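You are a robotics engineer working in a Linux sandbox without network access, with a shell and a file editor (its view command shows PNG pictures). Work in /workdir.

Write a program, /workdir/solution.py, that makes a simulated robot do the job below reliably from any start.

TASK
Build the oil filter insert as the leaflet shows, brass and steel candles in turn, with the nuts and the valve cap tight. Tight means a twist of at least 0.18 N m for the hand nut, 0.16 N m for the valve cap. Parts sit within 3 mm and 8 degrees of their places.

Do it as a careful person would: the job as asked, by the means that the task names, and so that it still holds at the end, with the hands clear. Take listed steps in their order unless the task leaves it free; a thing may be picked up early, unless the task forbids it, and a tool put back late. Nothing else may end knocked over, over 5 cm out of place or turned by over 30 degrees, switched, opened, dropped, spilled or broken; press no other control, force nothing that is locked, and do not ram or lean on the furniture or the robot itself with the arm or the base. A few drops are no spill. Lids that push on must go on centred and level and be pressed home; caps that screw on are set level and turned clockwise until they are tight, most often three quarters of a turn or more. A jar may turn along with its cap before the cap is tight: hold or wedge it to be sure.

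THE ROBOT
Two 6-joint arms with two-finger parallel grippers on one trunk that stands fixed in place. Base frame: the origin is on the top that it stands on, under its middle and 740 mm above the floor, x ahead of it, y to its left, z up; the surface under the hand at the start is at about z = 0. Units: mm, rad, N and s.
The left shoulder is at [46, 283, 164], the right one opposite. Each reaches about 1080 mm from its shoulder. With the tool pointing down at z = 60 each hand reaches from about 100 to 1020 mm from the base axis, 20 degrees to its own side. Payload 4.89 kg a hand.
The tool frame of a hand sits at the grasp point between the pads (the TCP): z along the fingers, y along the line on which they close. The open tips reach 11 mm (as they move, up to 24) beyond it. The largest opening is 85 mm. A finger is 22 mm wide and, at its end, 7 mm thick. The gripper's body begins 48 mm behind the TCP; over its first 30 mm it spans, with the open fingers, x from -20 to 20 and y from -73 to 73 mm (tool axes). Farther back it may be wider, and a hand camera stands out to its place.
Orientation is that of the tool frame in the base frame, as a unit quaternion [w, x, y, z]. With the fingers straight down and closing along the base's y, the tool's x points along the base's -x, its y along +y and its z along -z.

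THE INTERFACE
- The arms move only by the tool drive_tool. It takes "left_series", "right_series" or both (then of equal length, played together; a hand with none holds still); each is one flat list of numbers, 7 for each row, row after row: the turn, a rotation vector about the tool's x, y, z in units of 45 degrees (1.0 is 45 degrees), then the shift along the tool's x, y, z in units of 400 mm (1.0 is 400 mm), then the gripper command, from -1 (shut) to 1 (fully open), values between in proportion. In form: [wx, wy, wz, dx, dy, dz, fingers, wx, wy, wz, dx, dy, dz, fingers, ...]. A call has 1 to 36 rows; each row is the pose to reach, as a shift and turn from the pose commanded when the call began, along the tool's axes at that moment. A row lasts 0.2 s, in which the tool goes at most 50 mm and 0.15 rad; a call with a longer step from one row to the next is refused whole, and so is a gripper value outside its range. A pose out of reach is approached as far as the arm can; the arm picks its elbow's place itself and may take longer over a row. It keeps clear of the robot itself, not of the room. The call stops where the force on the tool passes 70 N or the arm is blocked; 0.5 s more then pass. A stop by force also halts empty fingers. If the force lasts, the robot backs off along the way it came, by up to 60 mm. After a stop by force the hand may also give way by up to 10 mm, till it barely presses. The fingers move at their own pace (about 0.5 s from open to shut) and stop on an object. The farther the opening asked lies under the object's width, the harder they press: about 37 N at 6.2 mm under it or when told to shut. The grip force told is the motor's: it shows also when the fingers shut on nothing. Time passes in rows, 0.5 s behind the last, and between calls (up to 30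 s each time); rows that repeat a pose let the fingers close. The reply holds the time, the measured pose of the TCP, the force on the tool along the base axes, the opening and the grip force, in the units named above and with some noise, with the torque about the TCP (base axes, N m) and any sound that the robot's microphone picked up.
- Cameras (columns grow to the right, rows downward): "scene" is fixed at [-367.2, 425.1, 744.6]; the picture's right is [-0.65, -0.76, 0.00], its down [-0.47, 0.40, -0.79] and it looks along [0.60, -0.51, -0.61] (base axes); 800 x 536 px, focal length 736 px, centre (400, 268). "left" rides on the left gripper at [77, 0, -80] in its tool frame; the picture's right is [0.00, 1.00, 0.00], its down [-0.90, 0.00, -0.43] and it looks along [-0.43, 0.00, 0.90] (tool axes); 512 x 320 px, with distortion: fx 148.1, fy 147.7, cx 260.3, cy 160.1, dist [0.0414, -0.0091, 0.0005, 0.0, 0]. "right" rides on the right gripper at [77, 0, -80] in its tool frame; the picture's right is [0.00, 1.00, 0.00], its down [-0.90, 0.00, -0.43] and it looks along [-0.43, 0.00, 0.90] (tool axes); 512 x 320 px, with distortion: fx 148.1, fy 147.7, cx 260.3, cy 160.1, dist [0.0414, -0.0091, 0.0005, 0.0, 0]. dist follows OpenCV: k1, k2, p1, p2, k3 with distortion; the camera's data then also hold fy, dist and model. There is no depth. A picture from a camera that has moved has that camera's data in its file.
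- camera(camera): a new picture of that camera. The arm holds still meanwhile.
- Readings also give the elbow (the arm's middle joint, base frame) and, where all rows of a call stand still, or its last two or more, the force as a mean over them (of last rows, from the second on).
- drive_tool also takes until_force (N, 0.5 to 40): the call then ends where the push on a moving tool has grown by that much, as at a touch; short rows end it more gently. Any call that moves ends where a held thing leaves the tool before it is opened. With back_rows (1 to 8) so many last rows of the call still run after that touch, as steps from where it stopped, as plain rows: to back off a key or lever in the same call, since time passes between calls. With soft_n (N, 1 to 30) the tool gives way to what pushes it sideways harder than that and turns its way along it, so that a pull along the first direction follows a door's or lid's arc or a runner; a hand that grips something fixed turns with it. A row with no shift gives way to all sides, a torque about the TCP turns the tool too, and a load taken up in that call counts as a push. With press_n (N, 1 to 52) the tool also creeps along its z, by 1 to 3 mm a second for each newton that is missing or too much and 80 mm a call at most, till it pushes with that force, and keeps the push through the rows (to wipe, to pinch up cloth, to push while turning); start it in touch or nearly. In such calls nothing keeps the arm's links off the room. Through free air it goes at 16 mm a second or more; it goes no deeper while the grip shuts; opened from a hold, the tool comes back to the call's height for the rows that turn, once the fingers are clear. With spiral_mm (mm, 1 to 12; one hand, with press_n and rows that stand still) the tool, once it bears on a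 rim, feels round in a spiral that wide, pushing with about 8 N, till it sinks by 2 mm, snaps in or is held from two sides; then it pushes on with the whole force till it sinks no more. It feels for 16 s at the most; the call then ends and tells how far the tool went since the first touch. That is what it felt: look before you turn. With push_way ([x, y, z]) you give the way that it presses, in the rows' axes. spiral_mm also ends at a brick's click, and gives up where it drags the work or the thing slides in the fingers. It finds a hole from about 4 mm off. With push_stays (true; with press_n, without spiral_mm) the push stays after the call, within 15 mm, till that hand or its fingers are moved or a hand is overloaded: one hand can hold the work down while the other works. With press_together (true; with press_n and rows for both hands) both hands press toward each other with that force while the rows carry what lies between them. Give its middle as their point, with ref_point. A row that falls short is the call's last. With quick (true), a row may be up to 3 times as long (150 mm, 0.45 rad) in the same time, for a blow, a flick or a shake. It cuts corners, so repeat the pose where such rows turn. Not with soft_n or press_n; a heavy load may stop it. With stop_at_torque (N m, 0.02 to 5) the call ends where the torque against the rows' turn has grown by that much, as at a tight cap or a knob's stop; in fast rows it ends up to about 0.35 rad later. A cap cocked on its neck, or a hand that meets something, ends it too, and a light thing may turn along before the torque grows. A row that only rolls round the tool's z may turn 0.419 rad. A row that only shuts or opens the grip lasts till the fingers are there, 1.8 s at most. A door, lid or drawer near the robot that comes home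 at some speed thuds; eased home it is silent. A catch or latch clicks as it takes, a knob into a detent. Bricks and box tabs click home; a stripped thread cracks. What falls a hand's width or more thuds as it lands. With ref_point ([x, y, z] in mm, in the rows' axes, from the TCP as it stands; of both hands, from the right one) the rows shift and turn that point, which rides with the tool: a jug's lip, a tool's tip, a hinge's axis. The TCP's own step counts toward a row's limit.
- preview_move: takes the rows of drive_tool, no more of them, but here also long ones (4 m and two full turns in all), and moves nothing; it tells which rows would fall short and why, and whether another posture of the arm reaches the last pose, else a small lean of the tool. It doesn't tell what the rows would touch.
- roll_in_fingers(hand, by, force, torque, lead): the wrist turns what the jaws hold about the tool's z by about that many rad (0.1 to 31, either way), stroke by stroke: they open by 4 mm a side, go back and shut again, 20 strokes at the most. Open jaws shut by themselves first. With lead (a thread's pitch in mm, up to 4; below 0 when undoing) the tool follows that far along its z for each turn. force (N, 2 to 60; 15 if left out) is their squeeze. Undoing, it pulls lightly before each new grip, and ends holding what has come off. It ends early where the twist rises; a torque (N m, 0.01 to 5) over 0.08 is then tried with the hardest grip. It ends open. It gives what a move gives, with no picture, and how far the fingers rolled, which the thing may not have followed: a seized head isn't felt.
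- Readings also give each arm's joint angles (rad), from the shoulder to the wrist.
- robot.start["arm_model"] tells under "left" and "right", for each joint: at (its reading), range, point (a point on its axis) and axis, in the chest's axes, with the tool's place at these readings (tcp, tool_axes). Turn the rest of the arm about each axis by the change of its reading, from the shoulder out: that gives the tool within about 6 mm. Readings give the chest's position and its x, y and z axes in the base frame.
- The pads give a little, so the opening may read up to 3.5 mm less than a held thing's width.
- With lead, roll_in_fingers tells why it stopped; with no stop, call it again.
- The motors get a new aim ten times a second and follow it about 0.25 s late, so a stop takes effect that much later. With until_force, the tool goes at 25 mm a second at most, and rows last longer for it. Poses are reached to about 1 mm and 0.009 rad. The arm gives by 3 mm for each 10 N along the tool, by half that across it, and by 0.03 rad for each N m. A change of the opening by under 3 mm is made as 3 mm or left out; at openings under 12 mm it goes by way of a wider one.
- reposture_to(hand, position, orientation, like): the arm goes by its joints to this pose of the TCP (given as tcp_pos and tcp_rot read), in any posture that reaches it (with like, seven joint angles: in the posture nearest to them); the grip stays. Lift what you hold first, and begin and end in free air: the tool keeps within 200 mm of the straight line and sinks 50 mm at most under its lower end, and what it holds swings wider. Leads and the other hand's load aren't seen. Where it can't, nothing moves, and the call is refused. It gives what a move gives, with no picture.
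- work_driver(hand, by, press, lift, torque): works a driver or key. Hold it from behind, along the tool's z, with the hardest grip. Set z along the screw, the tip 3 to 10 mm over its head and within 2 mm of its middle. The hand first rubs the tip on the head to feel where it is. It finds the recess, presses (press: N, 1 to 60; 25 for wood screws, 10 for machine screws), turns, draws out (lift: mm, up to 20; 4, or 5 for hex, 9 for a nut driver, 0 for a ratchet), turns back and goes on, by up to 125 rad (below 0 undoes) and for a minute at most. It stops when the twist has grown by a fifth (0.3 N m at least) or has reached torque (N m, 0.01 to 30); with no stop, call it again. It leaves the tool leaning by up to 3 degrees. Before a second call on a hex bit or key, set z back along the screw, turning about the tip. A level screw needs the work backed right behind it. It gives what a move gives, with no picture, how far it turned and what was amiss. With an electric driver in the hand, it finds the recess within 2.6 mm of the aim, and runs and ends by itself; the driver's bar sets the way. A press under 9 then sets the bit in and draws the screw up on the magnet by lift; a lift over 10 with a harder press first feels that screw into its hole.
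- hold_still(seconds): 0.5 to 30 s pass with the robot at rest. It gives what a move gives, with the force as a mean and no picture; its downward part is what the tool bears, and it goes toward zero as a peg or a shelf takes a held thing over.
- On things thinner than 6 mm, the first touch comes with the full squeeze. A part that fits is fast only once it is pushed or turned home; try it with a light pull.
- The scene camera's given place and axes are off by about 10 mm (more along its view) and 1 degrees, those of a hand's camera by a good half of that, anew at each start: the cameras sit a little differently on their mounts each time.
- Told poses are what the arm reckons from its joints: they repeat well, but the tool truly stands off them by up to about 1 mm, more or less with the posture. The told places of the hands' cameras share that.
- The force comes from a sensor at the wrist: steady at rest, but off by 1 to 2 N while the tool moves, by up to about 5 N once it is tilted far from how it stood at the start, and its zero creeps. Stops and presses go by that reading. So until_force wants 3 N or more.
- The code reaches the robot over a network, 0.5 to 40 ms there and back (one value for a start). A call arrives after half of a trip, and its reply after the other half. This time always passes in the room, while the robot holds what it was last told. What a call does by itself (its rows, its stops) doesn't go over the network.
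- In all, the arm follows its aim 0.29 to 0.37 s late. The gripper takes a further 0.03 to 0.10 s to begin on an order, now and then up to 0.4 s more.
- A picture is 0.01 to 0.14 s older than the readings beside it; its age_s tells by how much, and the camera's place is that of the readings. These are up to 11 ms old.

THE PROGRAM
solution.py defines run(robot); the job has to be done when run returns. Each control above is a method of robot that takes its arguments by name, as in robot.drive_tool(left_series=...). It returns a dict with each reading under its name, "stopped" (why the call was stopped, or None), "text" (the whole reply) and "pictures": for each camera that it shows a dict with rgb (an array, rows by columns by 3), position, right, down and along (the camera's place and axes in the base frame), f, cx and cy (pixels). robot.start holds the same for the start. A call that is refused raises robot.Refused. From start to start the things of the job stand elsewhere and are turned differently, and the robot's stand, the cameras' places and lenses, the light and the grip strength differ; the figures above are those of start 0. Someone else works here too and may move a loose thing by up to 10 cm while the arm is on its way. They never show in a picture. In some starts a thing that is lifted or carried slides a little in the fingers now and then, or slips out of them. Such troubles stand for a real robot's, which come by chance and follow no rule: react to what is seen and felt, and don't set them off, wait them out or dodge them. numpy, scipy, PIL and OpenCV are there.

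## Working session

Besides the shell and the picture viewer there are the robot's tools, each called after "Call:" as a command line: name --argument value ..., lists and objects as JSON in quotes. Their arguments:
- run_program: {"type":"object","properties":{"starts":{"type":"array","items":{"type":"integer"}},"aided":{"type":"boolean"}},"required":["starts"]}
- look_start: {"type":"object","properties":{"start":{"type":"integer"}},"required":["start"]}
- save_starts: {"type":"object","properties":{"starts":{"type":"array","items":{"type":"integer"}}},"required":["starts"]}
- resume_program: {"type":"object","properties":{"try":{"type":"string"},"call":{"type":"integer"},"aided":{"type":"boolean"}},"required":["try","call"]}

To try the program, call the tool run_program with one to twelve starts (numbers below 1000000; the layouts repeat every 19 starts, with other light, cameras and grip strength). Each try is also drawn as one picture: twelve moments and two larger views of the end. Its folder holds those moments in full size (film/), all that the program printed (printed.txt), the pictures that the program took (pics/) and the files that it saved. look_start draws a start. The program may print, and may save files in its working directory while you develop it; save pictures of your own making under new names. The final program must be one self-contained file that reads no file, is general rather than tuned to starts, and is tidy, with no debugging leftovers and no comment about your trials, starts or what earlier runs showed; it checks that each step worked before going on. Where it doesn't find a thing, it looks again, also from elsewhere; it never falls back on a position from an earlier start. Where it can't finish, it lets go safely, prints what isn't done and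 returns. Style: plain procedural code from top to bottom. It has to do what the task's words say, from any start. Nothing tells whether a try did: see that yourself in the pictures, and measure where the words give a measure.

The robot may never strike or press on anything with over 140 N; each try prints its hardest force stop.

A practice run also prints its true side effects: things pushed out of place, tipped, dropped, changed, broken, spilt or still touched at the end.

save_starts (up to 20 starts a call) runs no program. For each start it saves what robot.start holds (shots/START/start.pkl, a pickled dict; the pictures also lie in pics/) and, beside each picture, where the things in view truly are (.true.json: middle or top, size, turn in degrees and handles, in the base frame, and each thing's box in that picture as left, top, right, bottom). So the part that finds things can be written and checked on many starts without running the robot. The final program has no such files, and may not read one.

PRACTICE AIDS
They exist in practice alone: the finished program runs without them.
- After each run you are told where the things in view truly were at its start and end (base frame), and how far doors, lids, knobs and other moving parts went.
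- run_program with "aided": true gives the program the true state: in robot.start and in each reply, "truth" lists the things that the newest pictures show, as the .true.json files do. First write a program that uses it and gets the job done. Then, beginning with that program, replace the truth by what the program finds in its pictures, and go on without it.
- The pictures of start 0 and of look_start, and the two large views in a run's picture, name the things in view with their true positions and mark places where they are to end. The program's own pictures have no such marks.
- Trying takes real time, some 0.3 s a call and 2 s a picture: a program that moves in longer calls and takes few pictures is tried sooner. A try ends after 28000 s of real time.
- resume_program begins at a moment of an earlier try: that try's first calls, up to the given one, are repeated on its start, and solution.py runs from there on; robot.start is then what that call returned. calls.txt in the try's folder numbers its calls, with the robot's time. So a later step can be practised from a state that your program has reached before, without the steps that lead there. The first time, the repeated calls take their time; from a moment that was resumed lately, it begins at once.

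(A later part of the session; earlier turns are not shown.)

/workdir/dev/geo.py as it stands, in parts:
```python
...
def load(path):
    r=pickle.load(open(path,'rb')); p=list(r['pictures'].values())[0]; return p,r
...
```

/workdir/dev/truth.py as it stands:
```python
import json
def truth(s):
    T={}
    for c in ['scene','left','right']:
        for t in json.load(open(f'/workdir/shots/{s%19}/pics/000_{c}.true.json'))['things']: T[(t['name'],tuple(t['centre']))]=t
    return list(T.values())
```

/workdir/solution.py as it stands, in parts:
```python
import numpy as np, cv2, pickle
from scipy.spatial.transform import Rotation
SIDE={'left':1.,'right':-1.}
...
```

View /workdir/dev/v1.png

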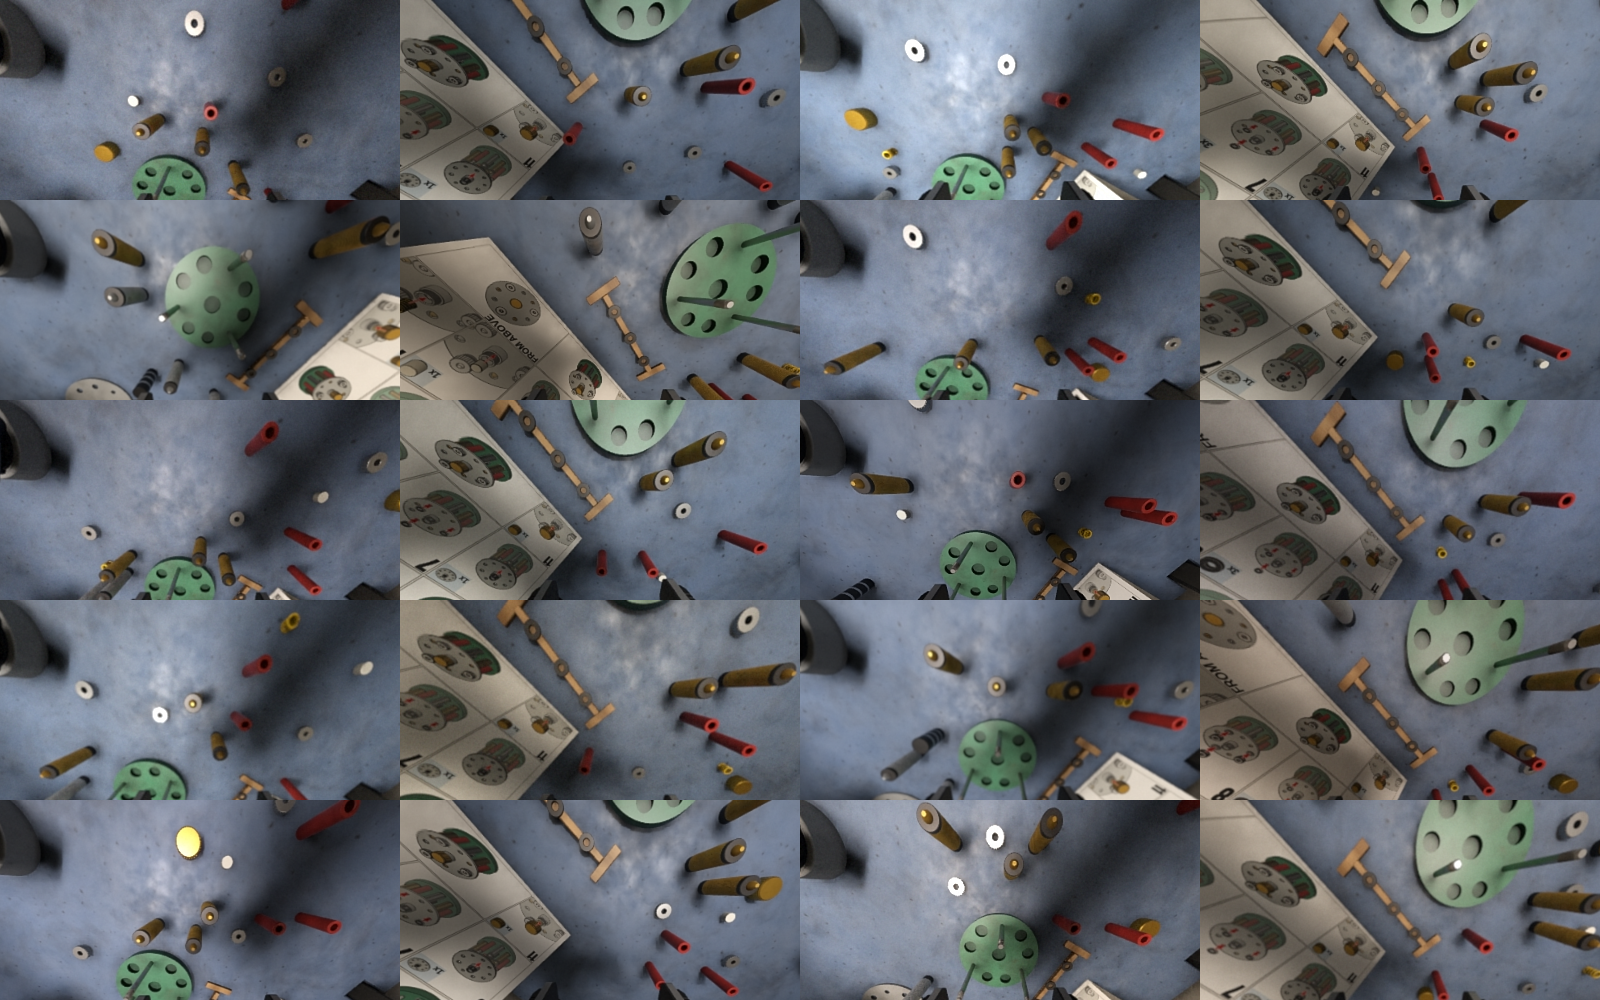

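```bash
cd /workdir; mkdir -p src; cat > src/20_camera.py <<'EOF'

# ---------------------------------------------------------------- pictures

def make_view(hand, picture, width):
    """Turn a hand camera's picture into a view: told pose, lens, and the pixels that the gripper leaves free."""
    u, _, vt = np.linalg.svd(np.array([picture["right"], picture["down"], picture["along"]], float).T)
    rgb = picture["rgb"].astype(np.float32)
    view = {"hand": hand, "told": (np.array(picture["position"], float), u @ vt),
            "lens": (picture["f"], picture.get("fy", picture["f"]), picture["cx"], picture["cy"]),
            "dist": picture.get("dist", [0] * 5), "rgb": cv2.GaussianBlur(rgb, (0, 0), 0.6),
            "tone": cv2.GaussianBlur(16 * np.sqrt(rgb + 10), (0, 0), 0.5)}
    if hand not in mount:
        place, axes = tool_pose(hand)
        mount[hand] = (axes.T @ (view["told"][0] - place), axes.T @ view["told"][1])
    axes = view["told"][1] @ mount[hand][1].T
    view["tool"] = (view["told"][0] - axes @ mount[hand][0], axes)
    view["width"] = width
    mask_gripper(view)
    return view


def mask_gripper(view):
    free = np.zeros(view["rgb"].shape[:2], np.uint8)
    free[3:-3, 3:-3] = 1
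    place, axes = view["tool"]
    for box in gripper_boxes(view["width"]):
        corners = project(view, place + box @ axes.T)
        cv2.fillConvexPoly(free, cv2.convexHull(np.clip(corners, -2000, 2000).round().astype(np.int32)), 0)
    view["free"] = cv2.erode(free, np.ones((3, 3), np.uint8)).astype(np.float32)


def eye(view):
    """The camera's true place and axes: the told ones, corrected by the calibration."""
    place, axes = view["told"]
    shift = view.get("trial", calibration[view["hand"]])
    return place + axes @ shift[:3], axes @ cv2.Rodrigues(shift[3:] / 100)[0]


def project(view, points):
    place, axes = eye(view)
    q = (points - place) @ axes
    depth = np.maximum(q[..., 2], 1.0)
    x, y = q[..., 0] / depth, q[..., 1] / depth
    k1, k2, p1, p2, k3 = view["dist"]
    fx, fy, cx, cy = view["lens"]
    r2 = np.minimum(x * x + y * y, 4.5)
    gain = 1 + r2 * (k1 + r2 * (k2 + r2 * k3))
    return np.stack([fx * (x * gain + 2 * p1 * x * y + p2 * (r2 + 2 * x * x)) + cx,
                     fy * (y * gain + p1 * (r2 + 2 * y * y) + 2 * p2 * x * y) + cy], -1)


def sample(image, pixels, how=cv2.INTER_LINEAR):
    """Image values at a list or a grid of pixels; zero outside the image."""
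    grid = np.clip(pixels, -99, 9999).astype(np.float32)
    if grid.ndim == 2:
        return cv2.remap(image, grid[:, None], None, how)[:, 0]
    return cv2.remap(image, grid, None, how)


def colour_shares(rgb):
    """How red, yellow, green and blue each pixel is, from 0 to 1."""
    r, g, b = (np.log(rgb[..., k] + 8) for k in range(3))
    ramp = lambda value, low, high: np.clip((value - low) / (high - low), 0, 1)
    return {"red": ramp(r - g, 0.4, 0.7), "yellow": ramp(g - b, 0.2, 0.5) * ramp(r - g, -0.1, 0.05),
            "green": ramp(np.minimum(g - r, g - b), 0.04, 0.14), "blue": ramp(b - r, 0.08, 0.24) * ramp(b - g, 0.02, 0.1)}


# ---------------------------------------------------------------- fitting outlines to edges

def circle(centre, radius, count, axes=np.eye(3)):
    """Points of a circle and their tangents, side by side in one array."""
    angle = np.arange(count) * 2 * np.pi / count
    cos, sin = np.cos(angle)[:, None], np.sin(angle)[:, None]
    return np.hstack([centre + radius * (cos * axes[:, 0] + sin * axes[:, 1]), cos * axes[:, 1] - sin * axes[:, 0]])


def hidden(points, place, solids):
    """Which points lie behind one of the upright cylinders (x, y, radius, foot, top), seen from a place."""
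    behind = np.zeros(len(points), bool)
    ray = place - points
    for x, y, radius, foot, top in solids:
        first = np.maximum((foot - points[:, 2]) / ray[:, 2], 0)
        last = (top - points[:, 2]) / ray[:, 2]
        start = points[:, :2] - (x, y)
        nearest = np.clip(-(start * ray[:, :2]).sum(1) / (ray[:, :2] ** 2).sum(1).clip(1e-9), first, last)
        behind |= (last > first) & (np.hypot(*(start + nearest[:, None] * ray[:, :2]).T) < radius)
    return behind


def find_edges(view, pixels, normals, reach):
    """For each pixel: how far along its normal the best edge lies, and how clear that edge is (0 to 1)."""
    steps = np.arange(-reach - 0.75, reach + 0.76, 0.25)
    line = pixels[:, None] + steps[:, None] * normals[:, None]
    aside = 0.8 * normals[:, None, ::-1] * (-1, 1)
    strips = [sample(view["tone"], line + k * aside, cv2.INTER_CUBIC) for k in (-1, 0, 1)]
    tone = sum(strips) / 3
    slope = np.linalg.norm(tone[:, 4:] - tone[:, :-4], axis=2)
    steps = steps[2:-2]
    rows = np.arange(len(pixels))
    best = np.argmax(slope[:, 1:-1] * np.exp(-0.5 * (steps[1:-1] / reach) ** 2), 1) + 1
    before, peak, after = slope[rows, best - 1], slope[rows, best], slope[rows, best + 1]
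    offset = steps[best] + 0.25 * np.clip(0.5 * (before - after) / np.minimum(before - 2 * peak + after, -1e-6), -1, 1)
    across = np.linalg.norm(strips[2][rows, best + 2] - strips[0][rows, best + 2], axis=1) / 1.6
    return offset, np.clip((peak - across - 3) / 12, 0, 1)


def fit(views, outline, start, spread, reaches=(3, 2, 1.5, 1.2), solids=()):
    """Move the numbers in start until outline(numbers, view) lies on the edges in the views.

    outline gives points with tangents and a weight for each; spread says how far each number may be off.
    Returns the numbers and the share of the visible outline that found its edge.
    """
    start, spread = np.array(start, float), np.array(spread, float)
    numbers = start.copy()
    loose = np.nonzero(spread)[0]
    stiffness = np.diag((0.5 / spread[loose]) ** 2)
    support = 0.0
    for reach in reaches:
        slopes, offsets, weights, visible = [], [], [], []
        for view in views:
            line, weight = outline(numbers, view)
            pixels = project(view, line[:, :3])
            tangents = project(view, line[:, :3] + 0.1 * line[:, 3:]) - pixels
            normals = tangents[:, ::-1] * (-1, 1) / np.linalg.norm(tangents, axis=1, keepdims=True).clip(1e-9)
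            weight = weight * (sample(view["free"], pixels) > 0.99) * ~hidden(line[:, :3], eye(view)[0], solids)
            offset, clarity = find_edges(view, pixels, normals, reach)
            columns = []
            for k in loose:
                moved = outline(numbers + 0.01 * np.eye(len(numbers))[k], view)[0]
                columns.append(((project(view, moved[:, :3]) - pixels) * normals).sum(1) / 0.01)
            slopes.append(np.stack(columns, 1))
            offsets.append(offset)
            weights.append(weight * clarity)
            visible.append(weight)
        slope, offset, weight = np.vstack(slopes), np.concatenate(offsets), np.concatenate(weights)
        step = np.zeros(len(loose))
        for k in range(8):
            trust = weight / (1 + ((offset - slope @ step) / (reach * max(0.2, 0.6 - 0.1 * k))) ** 2)
            step = np.linalg.solve(slope.T @ (slope * trust[:, None]) + stiffness,
                                   slope.T @ (trust * offset) + stiffness @ (start - numbers)[loose])
        numbers[loose] += step
        support = (weight * (abs(offset - slope @ step) < 0.6)).sum() / max(np.concatenate(visible).sum(), 12)
    return numbers, support


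# ---------------------------------------------------------------- top-down maps

def make_grid(middle, half, cell):
    xs, ys = (np.arange(m - h, m + h + 0.01, cell) for m, h in zip(middle, np.broadcast_to(half, 2)))
    return np.stack(np.meshgrid(xs, ys, indexing="ij"), -1)


def level_maps(views, grid, height):
    """Lay the views on the level plane at this height and average them.

    Only what truly lies at this height agrees between views. Gives the edge directions (as cosine and sine
    of twice their angle), the colour shares and how well each cell is seen.
    """
    cell = grid[1, 0, 0] - grid[0, 0, 0]
    total = {name: np.zeros(grid.shape[:2], np.float32) for name in ("cos", "sin", "red", "yellow", "green", "blue")}
    seen = np.zeros(grid.shape[:2], np.float32)
    for view in views:
        place = eye(view)[0]
        inside = [np.nonzero(abs(axis - at) < 1.5 * (place[2] - height))[0]
                  for axis, at in ((grid[:, 0, 0], place[0]), (grid[0, :, 1], place[1]))]
        if min(map(len, inside)) < 5:
            continue
        window = tuple(slice(index[0], index[-1] + 1) for index in inside)
        points = np.dstack([grid[window], np.full(grid[window].shape[:2], height)]).astype(np.float32)
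        pixels = project(view, points)
        distance = np.linalg.norm(points - place, axis=2)
        weight = (sample(view["free"], pixels) > 0.99) * (200 / distance) ** 2 * ((place[2] - height) / distance) ** 2
        tone = sample(view["tone"], pixels, cv2.INTER_CUBIC)
        dx, dy = cv2.Scharr(tone, -1, 0, 1) / 32, cv2.Scharr(tone, -1, 1, 0) / 32
        xx, yy, xy = (dx * dx).sum(2), (dy * dy).sum(2), (dx * dy).sum(2)
        scale = weight / (xx + yy + (7 * cell * view["lens"][0] / distance) ** 2)
        total["cos"][window] += (xx - yy) * scale
        total["sin"][window] += 2 * xy * scale
        for name, share in colour_shares(sample(view["rgb"], pixels)).items():
            total[name][window] += share * weight
        seen[window] += weight
    maps = {name: value / (seen + 0.02) for name, value in total.items()}
    maps["seen"], maps["cell"] = seen, cell
    return maps


def ring_score(maps, radius):
    """For each cell: how well a circle of this radius round it lies on edges."""
    half = int(radius / maps["cell"]) + 3
    x, y = np.mgrid[-half:half + 1, -half:half + 1] * maps["cell"]
    ring = np.exp(-0.5 * ((np.hypot(x, y) - radius) / (0.6 * maps["cell"])) ** 2)
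    twice = 2 * np.arctan2(y, x)
    return sum(cv2.filter2D(maps[name], -1, (ring * wave(twice) / ring.sum()).astype(np.float32),
                            borderType=cv2.BORDER_CONSTANT) for name, wave in (("cos", np.cos), ("sin", np.sin)))


def band_mean(maps, name, inner, outer):
    """For each cell: the mean of a map between two radii round it."""
    half = int(outer / maps["cell"]) + 1
    radius = np.hypot(*np.mgrid[-half:half + 1, -half:half + 1]) * maps["cell"]
    band = ((radius >= inner) & (radius <= outer)).astype(np.float32)
    return cv2.filter2D(maps[name], -1, band / band.sum(), borderType=cv2.BORDER_REPLICATE)


def best_cell(score, grid):
    index = np.unravel_index(np.argmax(score), score.shape)
    return grid[index], float(score[index])
EOF
cat > src/10_head.py <<'EOF'
"""Build the lube oil filter insert of the leaflet with two arms, guided by the hand cameras and by touch.

Lengths are in mm, forces in N and yaws in degrees, all in the base frame unless a name says otherwise.
"""
import cv2
import numpy as np
from scipy.spatial.transform import Rotation

SIDE = {"left": 1.0, "right": -1.0}

# The filter base.
RIM, DECK, RING, STUD_TOP = 76.0, 22.0, 56.0, 127.0

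now = {}            # the newest readings
aim = {}            # each hand's commanded place, axes, yaw and opening
mount = {}          # each camera's told pose in its tool frame
calibration = {hand: np.zeros(6) for hand in SIDE}   # each camera's offset from that: mm and 0.01 rad


def heading(degrees):
    return np.array([np.cos(np.radians(degrees)), np.sin(np.radians(degrees))])


def upright(yaw):
    """Tool axes with the fingers straight down; the camera looks along the yaw."""
    cos, sin = heading(yaw)
    return np.array([[-cos, -sin, 0], [-sin, cos, 0], [0, 0, -1.0]])


def tool_pose(hand):
    w, x, y, z = now[hand + "_tcp_rot"]
    return np.array(now[hand + "_tcp_pos"], float), Rotation.from_quat([x, y, z, w]).as_matrix()


def fingertip(width):
    """How far the tips reach beyond the TCP at an opening."""
    return np.interp(width, (0, 17, 25, 34, 51, 70, 85), (24.3, 24.1, 23.7, 23.0, 20.7, 16.2, 10.8))


def gripper_boxes(width):
    """The pads, finger links and palm as convex bodies: their corners in the tool frame."""
    tip, half = fingertip(width), width / 2
    levels = [((tip, 11, half, half + 7.5), (tip - 38, 11, half, half + 9)),
              ((tip - 20, 7, half + 5, half + 9), (tip - 45, 9, half + 2, half + 22)),
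              ((tip - 38, 14, half - 1, half + 16), (-48, 20, 0.3 * half + 10, 0.3 * half + 60)),
              ((-48, 20, 0, 0.3 * half + 60), (-70, 20, 0, 0.3 * half + 60))]
    return [np.array([(sx * depth, side * y, z) for z, depth, *ys in level for y in ys for sx in (-1, 1)])
            for level in levels for side in (-1, 1)]
EOF
cat > src/30_base.py <<'EOF'

# ---------------------------------------------------------------- the base and the cameras' calibration

def on_ring(pose, degrees):
    """The place on the ring of studs and sockets that lies so far round from the first stud."""
    return pose[:2] + RING * heading(pose[2] + degrees)


def base_outline(pose, view=None):
    """The base's rim, socket rims and stud tops; pose is x, y and the yaw of a stud."""
    rings = [circle(np.r_[pose[:2], DECK], RIM, 100), circle(np.r_[pose[:2], DECK], 13.4, 24)]
    for degrees in range(0, 360, 40):
        if degrees % 120:
            rings.append(circle(np.r_[on_ring(pose, degrees), DECK], 11.25, 24))
        else:
            rings.append(circle(np.r_[on_ring(pose, degrees), STUD_TOP], 2.85, 14))
    line = np.vstack(rings)
    return line, np.ones(len(line))


def pattern_yaw(score, grid, middle, radius, places):
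    """The yaw, from 0 to 120, at which holes at these angles on a ring round the middle score best."""
    yaws = np.arange(0, 120, 1.0)
    spots = middle + radius * np.moveaxis(heading(yaws[:, None] + places), 0, -1)
    cells = (spots - grid[0, 0]) / (grid[1, 0, 0] - grid[0, 0, 0])
    return yaws, sample(score, cells[..., ::-1]).mean(1)


def spot_base(views, middle, half):
    """The empty base's pose within a window of the table, and how well it fits."""
    grid = make_grid(middle, np.add(half, RIM + 5), 1.5)
    maps = level_maps(views, grid, DECK)
    place, _ = best_cell(ring_score(maps, RIM) + 2 * band_mean(maps, "green", 0, RIM), grid)
    yaws, score = pattern_yaw(ring_score(maps, 11.25), grid, place, RING, np.array([40, 80, 160, 200, 280, 320]))
    return fit(views, base_outline, np.r_[place, yaws[np.argmax(score)]], (9, 9, 9), (4, 3, 2, 1.5))


def calibrate(views, rough):
    """Find a hand camera's true mounting from views of the base at several yaws and heights."""
    hand = views[0]["hand"]

    def outline(numbers, view):
        view["trial"] = numbers[3:]
        return base_outline(numbers[:3])

    singles = [spot_base([view], rough, 40)[0] for view in views]
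    for pose in singles:
        pose[2] = singles[0][2] + (pose[2] - singles[0][2] + 60) % 120 - 60
    spots = [project(view, base_outline(pose)[0][:, :3]) for view, pose in zip(views, singles)]

    def misses(numbers):
        gaps = [project(view, outline(numbers, view)[0][:100, :3]) - spot[:100] for view, spot in zip(views, spots)]
        return np.r_[np.ravel(gaps), numbers[3:] * (1, 1, 1, 6, 6, 6)]

    numbers = least_squares(misses, np.r_[np.median(singles, 0), calibration[hand]], loss="soft_l1").x
    numbers, support = fit(views, outline, numbers, (9, 9, 9, 9, 9, 9, 2, 2, 2), (4, 3, 2, 2, 1.5, 1.2, 1.2))
    calibration[hand] = numbers[3:]
    for view in views:
        del view["trial"]
    return numbers[:3], support
EOF
sed -i 's/^from scipy.spatial.transform import Rotation/from scipy.optimize import least_squares\nfrom scipy.spatial.transform import Rotation/' src/10_head.py
cat > build.sh <<'EOF'
#!/bin/bash
# ./build.sh [dev tail files...]  -> solution.py
cd /workdir; cat src/[0-9]*.py "$@" > solution.py
EOF
chmod +x build.sh; ./build.sh
cat > dev/off.py <<'EOF'
import sys,pickle,time; sys.path.insert(0,'/workdir')
import numpy as np, cv2, solution as S
from truth import truth
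from scipy.spatial.transform import Rotation
np.set_printoptions(precision=2,suppress=True,linewidth=170)
up=lambda a,k:cv2.resize(np.ascontiguousarray(a),None,fx=k,fy=k,interpolation=cv2.INTER_CUBIC)
def views(s):
    S.mount.clear(); V=[]
    for h in S.SIDE: S.calibration[h]=np.zeros(6)
    for p in pickle.load(open(f'/workdir/runs/008_start{s}/shots.pkl','rb')):
        h=p['hand']; q=Rotation.from_matrix(p['tcp'][1]).as_quat()
        S.now[h+'_tcp_pos']=p['tcp'][0]; S.now[h+'_tcp_rot']=[q[3],*q[:3]]
        v=S.make_view(h,p,85); v['tag']=p['tag']; v['raw']=p['rgb']; V.append(v)
    return V
def calibrated(s):
    V=views(s); c,b=pickle.load(open('/workdir/dev/cal.pkl','rb'))[s]; S.calibration.update(c); return V,b
EOF
cat > dev/t_cal.py <<'EOF'
from off import *
out={}
for s in range(10):
    V=views(s); tb=[t for t in truth(s) if t['name']=='filter base'][0]; t0=time.time()
    for h in S.SIDE:
        sv=[v for v in V if v['hand']==h and v['tag']=='survey']
        rough,sup=S.spot_base(sv,(300,0),(220,350))
        b,sup2=S.calibrate([v for v in V if v['hand']==h and v['tag']=='calib'],rough[:2])
        per=np.array([S.fit([v],S.base_outline,b,(9,9,9),(2,1.5,1.2))[0]-b for v in V if v['hand']==h and v['tag']=='calib'])
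        print(s,h[0],'rough',rough[:2]-b[:2],'%.2f'%sup,'base',b-np.r_[tb['centre'][:2],(tb['yaw']+90)%120],'%.2f'%sup2,S.calibration[h],'perview',abs(per).max(0),'%.0fs'%(time.time()-t0))
    out[s]=(dict(S.calibration),b)
pickle.dump(out,open('cal.pkl','wb'))
EOF
cd dev; python3 t_cal.py
```

```text
0 l rough [ 3.26 -0.59] 0.56 base [ 0.8  -0.39 23.73] 0.30 [-4.45  0.4   1.17  0.53  0.73  0.31] perview [0.2  0.16 0.2 ] 1s
0 r rough [-0.32  3.24] 0.43 base [1.82 0.42 1.04] 0.77 [-3.61 -4.02 -0.69 -0.63  0.38 -0.42] perview [0.15 0.21 0.09] 1s
1 l rough [-3.52  6.98] 0.30 base [-0.83  1.43 80.03] 0.47 [-1.44  7.11 -0.5  -0.39  0.63  0.31] perview [0.11 0.09 0.13] 1s
1 r rough [-2.31 -2.19] 0.43 base [ -0.94  -0.68 -39.65] 0.48 [-0.92  4.35 -1.02 -0.02  0.24 -0.2 ] perview [0.03 0.05 0.03] 1s
2 l rough [1.42 0.5 ] 0.37 base [ 0.05 -0.3  80.02] 0.44 [-2.65 -3.02 -3.15 -1.19  0.41  0.11] perview [0.25 0.16 0.07] 1s
2 r rough [-1.38 -1.25] 0.48 base [  0.05  -0.93 -39.61] 0.47 [ 1.16  2.31  2.39  0.23 -0.3  -0.51] perview [0.16 0.1  0.06] 1s
3 l rough [0.44 1.02] 0.39 base [  -0.87    0.2  -239.58] 0.74 [ 0.74 -0.22 -4.55 -0.67  0.39  0.08] perview [0.25 0.25 0.15] 1s
3 r rough [-1.98 -0.15] 0.44 base [-0.74 -1.18  0.05] 0.74 [-2.41  2.59 -0.84  0.13  0.55 -0.1 ] perview [0.05 0.16 0.08] 1s
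4 l rough [-0.3  1.2] 0.20 base [ 1.01  0.85 40.04] 0.48 [ 2.27 -2.92 -9.26 -0.25 -0.71  0.01] perview [0.21 0.28 0.1 ] 1s
4 r rough [-5.64 -2.63] 0.18 base [ 0.51  1.91 23.41] 0.30 [-4.02  6.03 -7.63 -0.83  0.45  0.5 ] perview [0.09 0.26 0.96] 1s
5 l rough [-2.24  3.6 ] 0.28 base [  1.51   0.79 -61.86] 0.30 [ 1.71  4.78 -2.81 -0.32  0.03 -0.46] perview [0.18 0.2  0.56] 1s
5 r rough [-2.66 -3.63] 0.43 base [-0.07  0.59  0.29] 0.71 [-1.    2.03  2.76 -0.67  0.1   0.17] perview [0.19 0.18 0.13] 1s
6 l rough [2.27 3.08] 0.22 base [-0.44 -0.39 21.68] 0.25 [-0.21 -0.37 -6.75  0.2   0.25  0.24] perview [0.07 0.14 0.23] 1s
6 r rough [-1.79  6.5 ] 0.21 base [ 1.54 -0.2  -0.37] 0.68 [-1.9  -2.23 -3.65  0.56 -0.93  0.06] perview [0.15 0.2  0.14] 1s
7 l rough [-1.92  4.01] 0.21 base [  -0.31    0.09 2119.43] 0.41 [-0.55  2.91 -6.84  0.08  0.25  0.31] perview [0.2  0.25 0.29] 1s
7 r rough [ 0.25 -0.82] 0.28 base [ 0.89  1.26 -0.18] 0.74 [ 0.39 -1.71  5.63 -0.14  0.96 -0.08] perview [0.15 0.09 0.07] 1s
8 l rough [-1.75 -1.68] 0.42 base [  -0.12    0.28 -320.15] 0.47 [-3.52 -2.77  0.8  -0.66  1.43  0.69] perview [0.24 0.22 0.24] 1s
8 r rough [-2.19  0.29] 0.16 base [  0.12  -0.61 -80.41] 0.47 [-2.36  5.57 -9.78  0.45 -0.25  0.32] perview [0.07 0.03 0.11] 1s
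9 l rough [-1.18  0.35] 0.21 base [  1.19   0.02 -22.83] 0.31 [ 3.32  0.55 -7.06 -0.57  0.17  0.26] perview [0.11 0.11 0.34] 1s
9 r rough [-2.23 -3.77] 0.33 base [ 0.28  1.08 -0.09] 0.68 [ 1.42 -0.69  4.59 -1.37 -0.5   0.31] perview [0.14 0.18 0.09] 1s
```

```bash
cd /workdir/dev; cat > t1.py <<'EOF'
from off import *
V=views(0); 
for v in V[7:10]+V[19:21]:
    grid=S.make_grid((309,-119),121,1.5); maps=S.level_maps([v],grid,22.)
    rs=S.ring_score(maps,76); g=S.band_mean(maps,'green',0,76)
    print(S.best_cell(rs,grid),S.best_cell(g,grid),S.best_cell(rs+2*g,grid), maps['seen'].max())
    pl=S.best_cell(rs,grid)[0]
    y,sc=S.pattern_yaw(S.ring_score(maps,11.25),grid,pl,56,np.array([40,80,160,200,280,320])); print(y[np.argmax(sc)],sc[::8])
EOF
python3 t1.py
```

```text
(array([ 308. , -118.5]), 0.3828059434890747) (array([ 309.5, -117. ]), 0.872234046459198) (array([ 308. , -118.5]), 2.1165390014648438) 0.8431916
115.0 [ 0.23 -0.1  -0.05  0.01  0.19  0.1  -0.07 -0.05  0.    0.18  0.13 -0.05 -0.05 -0.05  0.4 ]
(array([ 312.5, -118.5]), 0.5105145573616028) (array([ 312.5, -118.5]), 0.8986088633537292) (array([ 312.5, -118.5]), 2.307732343673706) 0.8393499
115.0 [ 0.21 -0.12 -0.02 -0.06  0.16  0.09 -0.07 -0.03 -0.05  0.17  0.1  -0.06 -0.05 -0.08  0.43]
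(array([ 309.5, -121.5]), 0.3436473608016968) (array([ 309.5, -121.5]), 0.8514713048934937) (array([ 309.5, -121.5]), 2.0465898513793945) 0.8432137
115.0 [ 0.2  -0.1  -0.06 -0.09  0.15  0.06 -0.05 -0.03 -0.07  0.21  0.09 -0.04 -0.06 -0.09  0.39]
(array([ 314. , -121.5]), 0.5081888437271118) (array([ 314. , -121.5]), 0.8921661376953125) (array([ 314. , -121.5]), 2.2925209999084473) 0.8409055
115.0 [ 0.21 -0.09 -0.01 -0.05  0.2   0.08 -0.07 -0.03 -0.06  0.13  0.08 -0.08 -0.08 -0.07  0.43]
(array([ 312.5, -115.5]), 0.4254502058029175) (array([ 312.5, -115.5]), 0.9154762625694275) (array([ 312.5, -115.5]), 2.2564027309417725) 0.8432229
115.0 [ 0.21 -0.09 -0.01 -0.02  0.21  0.1  -0.04 -0.01 -0.03  0.22  0.12 -0.02 -0.04 -0.06  0.45]
```

```bash
cd /workdir; python3 - <<'EOF'
s=open('src/30_base.py').read()
s=s.replace("[0][:100, :3]) - spot[:100] for","[0][:, :3]) - spot for")
s=s.replace("base_outline(pose)[0][:, :3]) for view","base_outline(pose)[0][:, :3]) for view")
open('src/30_base.py','w').write(s)
EOF
./build.sh; cd dev; python3 t_cal.py
```

```text
0 l rough [ 3.27 -0.6 ] 0.56 base [ 0.78 -0.38  1.22] 0.74 [-4.71  0.04  0.87  0.36  0.91 -0.07] perview [0.12 0.21 0.09] 1s
0 r rough [-0.31  3.22] 0.43 base [1.81 0.44 0.96] 0.77 [-3.52 -4.03 -0.69 -0.63  0.33 -0.3 ] perview [0.15 0.21 0.09] 1s
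1 l rough [-3.51  7.05] 0.30 base [-0.84  1.36 -0.19] 0.78 [-1.14  7.   -0.59 -0.44  0.47  0.54] perview [0.24 0.08 0.13] 1s
1 r rough [-2.32 -2.18] 0.43 base [-0.93 -0.69  0.5 ] 0.79 [-0.77  3.63 -1.03 -0.27  0.23 -0.45] perview [0.1  0.13 0.04] 1s
2 l rough [1.49 0.46] 0.37 base [-0.02 -0.27  0.02] 0.72 [-2.4  -2.83 -3.28 -1.12  0.3   0.24] perview [0.2  0.15 0.09] 1s
2 r rough [-1.37 -1.25] 0.48 base [ 0.04 -0.93  0.47] 0.78 [ 1.    2.22  2.29  0.18 -0.2  -0.68] perview [0.14 0.08 0.08] 1s
3 l rough [0.45 1.03] 0.39 base [-0.88  0.2   0.37] 0.73 [ 0.82 -0.23 -4.55 -0.67  0.35  0.15] perview [0.23 0.26 0.16] 1s
3 r rough [-1.98 -0.16] 0.44 base [-0.74 -1.17  0.02] 0.74 [-2.36  2.59 -0.83  0.13  0.52 -0.05] perview [0.05 0.16 0.08] 1s
4 l rough [-0.29  1.21] 0.20 base [1.   0.83 0.03] 0.79 [ 2.24 -2.7  -9.35 -0.18 -0.69  0.02] perview [0.18 0.21 0.07] 1s
4 r rough [-5.63 -2.62] 0.18 base [0.49 1.89 0.83] 0.77 [-4.07  5.99 -7.85 -0.87  0.49  0.38] perview [0.09 0.17 0.05] 1s
5 l rough [-2.23  3.54] 0.28 base [1.5  0.85 1.47] 0.81 [ 1.29  4.8  -2.87 -0.34  0.31 -1.1 ] perview [0.14 0.18 0.06] 1s
5 r rough [-2.67 -3.63] 0.43 base [-0.06  0.59  0.36] 0.71 [-1.09  2.04  2.76 -0.67  0.15  0.06] perview [0.19 0.17 0.14] 1s
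6 l rough [2.24 3.02] 0.22 base [-0.41 -0.33 -0.73] 0.68 [ 0.19 -0.48 -6.88  0.15  0.15  0.11] perview [0.13 0.13 0.16] 1s
6 r rough [-1.77  6.54] 0.21 base [ 1.52 -0.24 -0.25] 0.69 [-2.08 -2.24 -3.66  0.55 -0.84 -0.12] perview [0.14 0.22 0.13] 1s
7 l rough [-1.93  4.04] 0.21 base [-0.31  0.05 -0.67] 0.68 [-0.3   3.23 -7.09  0.16  0.16  0.31] perview [0.2  0.15 0.12] 1s
7 r rough [ 0.28 -0.85] 0.28 base [ 0.86  1.29 -0.35] 0.74 [ 0.59 -1.71  5.64 -0.15  0.84  0.18] perview [0.15 0.09 0.07] 1s
8 l rough [-1.7  -1.69] 0.42 base [-0.16  0.29 -0.06] 0.79 [-3.57 -3.22  0.82 -0.82  1.47  0.58] perview [0.27 0.15 0.08] 1s
8 r rough [-2.15  0.34] 0.16 base [   0.08   -0.66 -120.35] 0.77 [-2.65  5.51 -9.83  0.42 -0.13  0.23] perview [0.16 0.05 0.03] 1s
9 l rough [-1.14  0.32] 0.21 base [1.15 0.04 0.02] 0.80 [ 3.31  0.59 -7.29 -0.58  0.21  0.13] perview [0.08 0.11 0.08] 1s
9 r rough [-2.26 -3.78] 0.33 base [0.3  1.08 0.04] 0.68 [ 1.24 -0.66  4.59 -1.36 -0.4   0.11] perview [0.13 0.18 0.09] 1s
```

```bash
cd /workdir/dev; python3 - <<'EOF'
s=open('t_cal.py').read()
s=s.replace("b,sup2=S.calibrate([v for v in V if v['hand']==h and v['tag']=='calib'],rough[:2])","""ex=[v for v in sv if S.sample(v['free'],S.project(v,S.base_outline(rough)[0][:,:3])).mean()>.85 and np.linalg.norm(v['told'][0][:2]-rough[:2])<230]
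        b,sup2=S.calibrate([v for v in V if v['hand']==h and v['tag']=='calib']+ex,rough[:2]); print(len(ex),end=' ')""")
open('t_cal.py','w').write(s)
EOF
python3 t_cal.py | cut -c1-12,30-130 | head -8
cat > t2.py <<'EOF'
from off import *
G={'magnet core':[(70,13)],'brass filter candle':[(88,11),(88,5),(99,2)],'steel filter candle':[(88,11)],'spacer tube':[(78,9),(78,4.6)],'thick washer':[(18,11),(18,5)],'valve poppet':[(16,8)],'filter top plate':[(6,76),(34,11),(34,8.5),(24,14)],'hand nut':[(14,13),(14,4)],'valve spring':[(20,8),(20,5)]}
R={}
for s in range(10):
    V,b=calibrated(s)
    T=[(t['name'],t['centre'][:2]) for t in truth(s) if t['name'] in G]
    grid=S.make_grid((340,0),(300,520),2.); m=S.level_maps(V,grid,24.)
    pl,sc=S.best_cell(S.band_mean(m,'yellow',0,17),grid); G['cap']=[(24,18)]; T.append(('cap',pl))
    for n,c in T:
        W=[v for v in V if np.linalg.norm(v['told'][0][:2]-c)<230]
        for k,(z,r) in enumerate(G[n]):
            o=lambda x,v:(S.circle(np.r_[x[:3]],x[3],40),np.ones(40))
            x,sup=S.fit(W,o,[*c,z,r],(3,3,4,2),(2,2,1.5,1.2,1.2) if r>6 else (1,1,1))
            R.setdefault((n,k),[]).append([x[2],x[3],sup])
for k,a in R.items(): print(k,len(a),np.median(a,0),np.std(a,0))
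EOF
python3 t2.py
```

```text
1 0 l rough 6 base [ 0.79 -0.34  0.34] 0.75 [-3.4   0.13  0.53  0.38  0.18  1.24] perview [0.23 0.26 0.09] 1s
3 0 r rough 3 base [1.79 0.58 0.44] 0.78 [-2.72 -4.04 -0.88 -0.64 -0.1   0.54] perview [0.11 0.23 0.1 ] 2s
1 1 l rough 0 base [-0.87  1.35 -0.32] 0.79 [-0.98  6.95 -0.58 -0.46  0.37  0.77] perview [0.24 0.1  0.13] 1s
3 1 r rough 3 base [-0.93 -0.48 -0.18] 0.80 [ 0.25  3.59 -1.16 -0.28 -0.36  0.58] perview [0.21 0.21 0.03] 2s
3 2 l rough base [-0.06 -0.35  0.18] 0.72 [-2.44 -2.83 -3.34 -1.12  0.37 -0.05] perview [0.27 0.13 0.09] 1s
2 2 r rough 8 base [ 0.04 -0.98  0.18] 0.79 [ 1.44  2.22  2.38  0.2  -0.44 -0.22] perview [0.13 0.07 0.07] 2s
1 3 l rough base [-0.91  0.17  0.18] 0.74 [ 0.95 -0.24 -4.42 -0.67  0.26  0.44] perview [0.24 0.26 0.16] 1s
2 3 r rough 4 base [-0.8  -1.25  0.15] 0.74 [-2.45  2.65 -0.94  0.12  0.59 -0.26] perview [0.1  0.15 0.07] 2s
('magnet core', 0) 10 [69.71 12.59  0.68] [0.56 0.25 0.11]
('brass filter candle', 0) 29 [89.5  10.92  0.58] [1.34 0.44 0.09]
('brass filter candle', 1) 29 [90.9   4.69  0.47] [1.92 0.38 0.13]
('brass filter candle', 2) 29 [99.27  2.03  0.54] [0.43 0.12 0.11]
('steel filter candle', 0) 30 [88.27 11.12  0.54] [1.64 0.42 0.09]
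('spacer tube', 0) 30 [78.4   8.76  0.72] [0.96 0.84 0.11]
('spacer tube', 1) 30 [78.05  4.17  0.91] [0.51 0.17 0.1 ]
('thick washer', 0) 30 [17.29 11.02  0.61] [0.49 0.19 0.05]
('thick washer', 1) 30 [16.87  3.76  0.65] [0.96 0.45 0.11]
('filter top plate', 0) 10 [ 5.3  76.35  1.  ] [0.58 0.12 0.07]
('filter top plate', 1) 10 [32.86  8.49  0.94] [0.87 0.58 0.11]
('filter top plate', 2) 10 [33.02  8.48  0.93] [0.8  0.32 0.1 ]
('filter top plate', 3) 10 [22.73 14.02  0.52] [2.85 0.92 0.16]
('valve poppet', 0) 9 [15.45  8.13  0.94] [0.56 0.11 0.08]
('cap', 0) 10 [23.91 16.05  0.9 ] [2.72 0.48 0.23]
('valve spring', 0) 1 [16.61  6.07  0.55] [0. 0. 0.]
('valve spring', 1) 1 [19.96  4.82  0.75] [0. 0. 0.]
('hand nut', 0) 1 [13.75 12.66  0.84] [0. 0. 0.]
('hand nut', 1) 1 [13.89  4.06  0.97] [0. 0. 0.]
```

```bash
cd /workdir; cat > src/40_parts.py <<'EOF'

# ---------------------------------------------------------------- finding the loose parts

def kind_score(views, grid, kind, cache):
    """For each cell of the grid: how much a standing part of this kind seems to be there, from 0 to 1."""
    def level(height):
        if height not in cache:
            cache[height] = level_maps(views, grid, height)
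        return cache[height]

    def enough(value, full):
        return np.clip(value / full, 0, 1)

    shape = KINDS[kind]
    radius, face = shape["radius"], level(shape["face"] + shape.get("rest", 0))
    rings = [ring_score(face, r) for r in shape["rings"]]
    score = enough(np.mean(rings, 0), 0.55) * enough(np.min(rings, 0), 0.12)
    inner = shape["rings"][1] + 1 if shape.get("bore") else 0
    top = {name: band_mean(face, name, inner, radius - 1) for name in ("red", "yellow", "green", "blue")}
    if kind in ("brass candle", "steel candle"):
        brass = band_mean(level(45), "yellow", 0, 7)
        score *= (enough(brass, 0.5) if kind == "brass candle" else 1 - enough(brass, 0.5)) * (1 - top["red"])
    elif kind == "spacer":
        score = np.sqrt(score) * enough(top["red"], 0.5) * enough(band_mean(level(45), "red", 0, 6), 0.5)
    elif kind in ("spring", "cap"):
        beside = np.maximum(band_mean(face, "yellow", radius + 3, radius + 7), band_mean(level(45), "yellow", 0, 7))
        score = np.sqrt(score) * enough(top["yellow"], 0.6) * enough(1 - beside, 0.7)
    else:
        score *= enough(1 - top["red"] - top["yellow"] - top["green"], 0.8)
    if kind == "washer":
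        score *= enough(band_mean(face, "yellow", 13, 24), 0.1)
    if kind == "poppet":
        score *= 1 - enough(ring_score(face, 4.0), 0.6)
    if kind != "plate":
        score *= enough(band_mean(level(0), "blue", radius + 6, radius + 20), 0.25)
    return score * enough(1 - top["blue"], 0.6)


def peaks(score, grid, count, apart):
    score = score.copy()
    found = []
    for _ in range(count):
        place, value = best_cell(score, grid)
        found.append((place, value))
        score[np.linalg.norm(grid - place, axis=2) < apart] = 0
    return found
EOF
python3 - <<'EOF'
s=open('/workdir/src/10_head.py').read()
s=s.replace('''now = {} ''','''# The loose parts: how many, outer radius, full height, height of the top face and the circles on that face.
KINDS = {
    "plate": dict(count=1, radius=76.0, height=34.0, face=6.0, rings=(76.2,)),
    "magnet": dict(count=1, radius=13.0, height=70.0, face=70.0, rings=(12.7,)),
    "brass candle": dict(count=3, radius=11.0, height=99.0, face=89.5, rings=(10.9,)),
    "steel candle": dict(count=3, radius=11.0, height=99.0, face=89.5, rings=(10.9,)),
    "spacer": dict(count=3, radius=9.0, height=78.0, face=78.0, rings=(8.8, 4.3), bore=True),
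    "washer": dict(count=3, radius=11.0, height=4.0, face=4.0, rings=(11.0, 4.2), bore=True, rest=14.0),
    "nut": dict(count=3, radius=13.0, height=14.0, face=14.0, rings=(12.7, 4.1), bore=True),
    "poppet": dict(count=1, radius=8.0, height=16.0, face=16.0, rings=(8.0,)),
    "spring": dict(count=1, radius=8.0, height=20.0, face=20.0, rings=(7.8, 4.8), bore=True),
    "cap": dict(count=1, radius=16.0, height=24.0, face=24.0, rings=(16.0,)),
}

now = {} ''',1)
open('/workdir/src/10_head.py','w').write(s)
EOF
./build.sh; cd dev; cat > t_det.py <<'EOF'
from off import *
N={'plate':'filter top plate','magnet':'magnet core','brass candle':'brass filter candle','steel candle':'steel filter candle','spacer':'spacer tube','washer':'thick washer','poppet':'valve poppet','nut':'hand nut','spring':'valve spring','cap':'-'}
ims=[]
for s in range(10):
    V,b=calibrated(s); t0=time.time()
    grid=S.make_grid((350,0),(340,600),1.5); cache={}; line=''; T=truth(s); pos=''
    m=S.level_maps(V,grid,10.); im=np.dstack([m['blue'],m['green']+m['yellow'],m['red']+m['yellow']]); im=(np.clip(im,0,1)*200).astype(np.uint8).copy()
    for k,sh in S.KINDS.items():
        sc=S.kind_score(V,grid,k,cache)
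        sc[np.linalg.norm(grid-b[:2],axis=2)<80]=0
        if k!='plate': sc[np.linalg.norm(grid-pl,axis=2)<80]=0
        P=S.peaks(sc,grid,sh['count']+1,25)
        if k=='plate': pl=P[0][0]
        miss=[t['centre'][:2] for t in T if t['name']==N[k] and min(np.linalg.norm(p-t['centre'][:2]) for p,_ in P[:-1])>4]
        line+=' %s %.2f/%.2f%s'%(k[:4],P[-2][1],P[-1][1],' MISS%s'%miss if miss else '')
        if k in('nut','spring','cap','poppet'): pos+=' '+k[:3]+''.join('(%d,%d)'%tuple(p) for p,_ in P[:-1])
        for p,_ in P[:-1]:
            c=((p-grid[0,0])/1.5).astype(int); cv2.circle(im,(int(c[1]),int(c[0])),int(sh['radius']/1.5)+4,(255,255,255),1); cv2.putText(im,k[:3],(int(c[1])+10,int(c[0])),0,.45,(255,255,255))
    print(s,line,'%.0fs'%(time.time()-t0)); print('    ',pos); ims.append(im)
cv2.imwrite('v1.png',np.vstack([np.hstack(ims[:2]),np.hstack(ims[2:4])]))
EOF
python3 t_det.py
```

```text
0  plat 1.00/0.59 magn 1.00/0.52 bras 1.00/0.21 stee 1.00/0.56 spac 1.00/0.15 wash 0.90/0.37 nut 1.00/0.85 popp 0.87/0.85 MISS[[186.0, 13.0]] spri 1.00/0.45 cap 0.76/0.40 9s
      nut(227,145)(367,154)(482,99) pop(232,150) spr(73,111) cap(167,-97)
1  plat 1.00/0.57 MISS[[287.0, -375.0]] magn 1.00/0.67 bras 1.00/0.33 stee 0.97/0.57 spac 1.00/0.10 wash 0.93/0.24 nut 1.00/0.91 popp 0.93/0.92 MISS[[614.0, 79.0]] spri 1.00/0.42 cap 1.00/0.41 8s
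      nut(146,58)(157,-172)(271,109) pop(163,-169) spr(148,-129) cap(92,-85)
2  plat 1.00/0.64 magn 1.00/0.47 bras 0.76/0.72 MISS[[168.0, 73.0]] stee 0.91/0.63 spac 1.00/0.08 wash 0.95/0.37 nut 1.00/0.93 popp 0.84/0.84 MISS[[83.0, 108.0]] spri 1.00/0.40 cap 0.97/0.36 9s
      nut(335,531)(472,276)(589,268) pop(592,267) spr(244,307) cap(557,462)
3  plat 1.00/0.53 magn 1.00/0.47 bras 1.00/0.34 stee 1.00/0.86 spac 1.00/0.04 wash 0.87/0.34 nut 1.00/0.93 popp 0.95/0.89 MISS[[311.0, 242.0]] spri 1.00/0.40 cap 0.93/0.37 9s
      nut(136,78)(361,138)(599,159) pop(142,78) spr(415,147) cap(532,48)
4  plat 1.00/0.61 magn 1.00/0.56 bras 1.00/0.38 stee 0.92/0.53 spac 1.00/0.04 wash 0.82/0.27 nut 1.00/0.82 popp 0.95/0.83 MISS[[453.0, 177.0]] spri 1.00/0.40 cap 1.00/0.29 9s
      nut(128,-79)(350,79)(482,249) pop(128,-82) spr(176,-135) cap(569,240)
5  plat 1.00/0.58 magn 1.00/0.75 bras 1.00/0.95 stee 0.95/0.85 spac 1.00/0.04 wash 0.84/0.32 nut 1.00/0.89 popp 0.89/0.89 spri 1.00/0.45 cap 0.90/0.36 9s
      nut(130,123)(238,382)(358,139) pop(242,385) spr(449,94) cap(68,207)
6  plat 1.00/0.54 magn 1.00/0.88 bras 1.00/0.19 stee 0.83/0.77 spac 1.00/0.05 wash 0.85/0.22 nut 1.00/0.91 popp 0.92/0.88 MISS[[477.0, 237.0]] spri 1.00/0.48 cap 1.00/0.42 9s
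      nut(112,-9)(232,15)(478,118) pop(113,-13) spr(340,219) cap(335,276)
7  plat 1.00/0.58 magn 1.00/1.00 bras 1.00/0.14 stee 1.00/1.00 spac 1.00/0.06 wash 0.89/0.29 nut 1.00/0.82 popp 1.00/0.78 MISS[[326.0, 391.0]] spri 1.00/0.52 cap 0.97/0.39 9s
      nut(178,268)(329,232)(533,228) pop(181,273) spr(466,171) cap(293,306)
8  plat 1.00/0.60 magn 1.00/0.62 bras 1.00/0.29 stee 1.00/0.56 spac 1.00/0.12 wash 0.71/0.45 nut 1.00/0.98 popp 1.00/0.83 MISS[[291.0, 135.0]] spri 1.00/0.56 cap 1.00/0.39 9s
      nut(133,-126)(317,226)(371,51) pop(139,-121) spr(61,156) cap(232,121)
9  plat 1.00/0.58 magn 1.00/0.63 bras 0.70/0.29 stee 0.88/0.85 MISS[[226.0, -152.0]] spac 1.00/0.03 wash 0.70/0.40 nut 0.82/0.74 popp 0.85/0.71 MISS[[238.0, 222.0]] spri 1.00/0.27 cap 1.00/0.39 9s
      nut(358,279)(466,-79)(238,142) pop(356,282) spr(250,318) cap(536,159)
```

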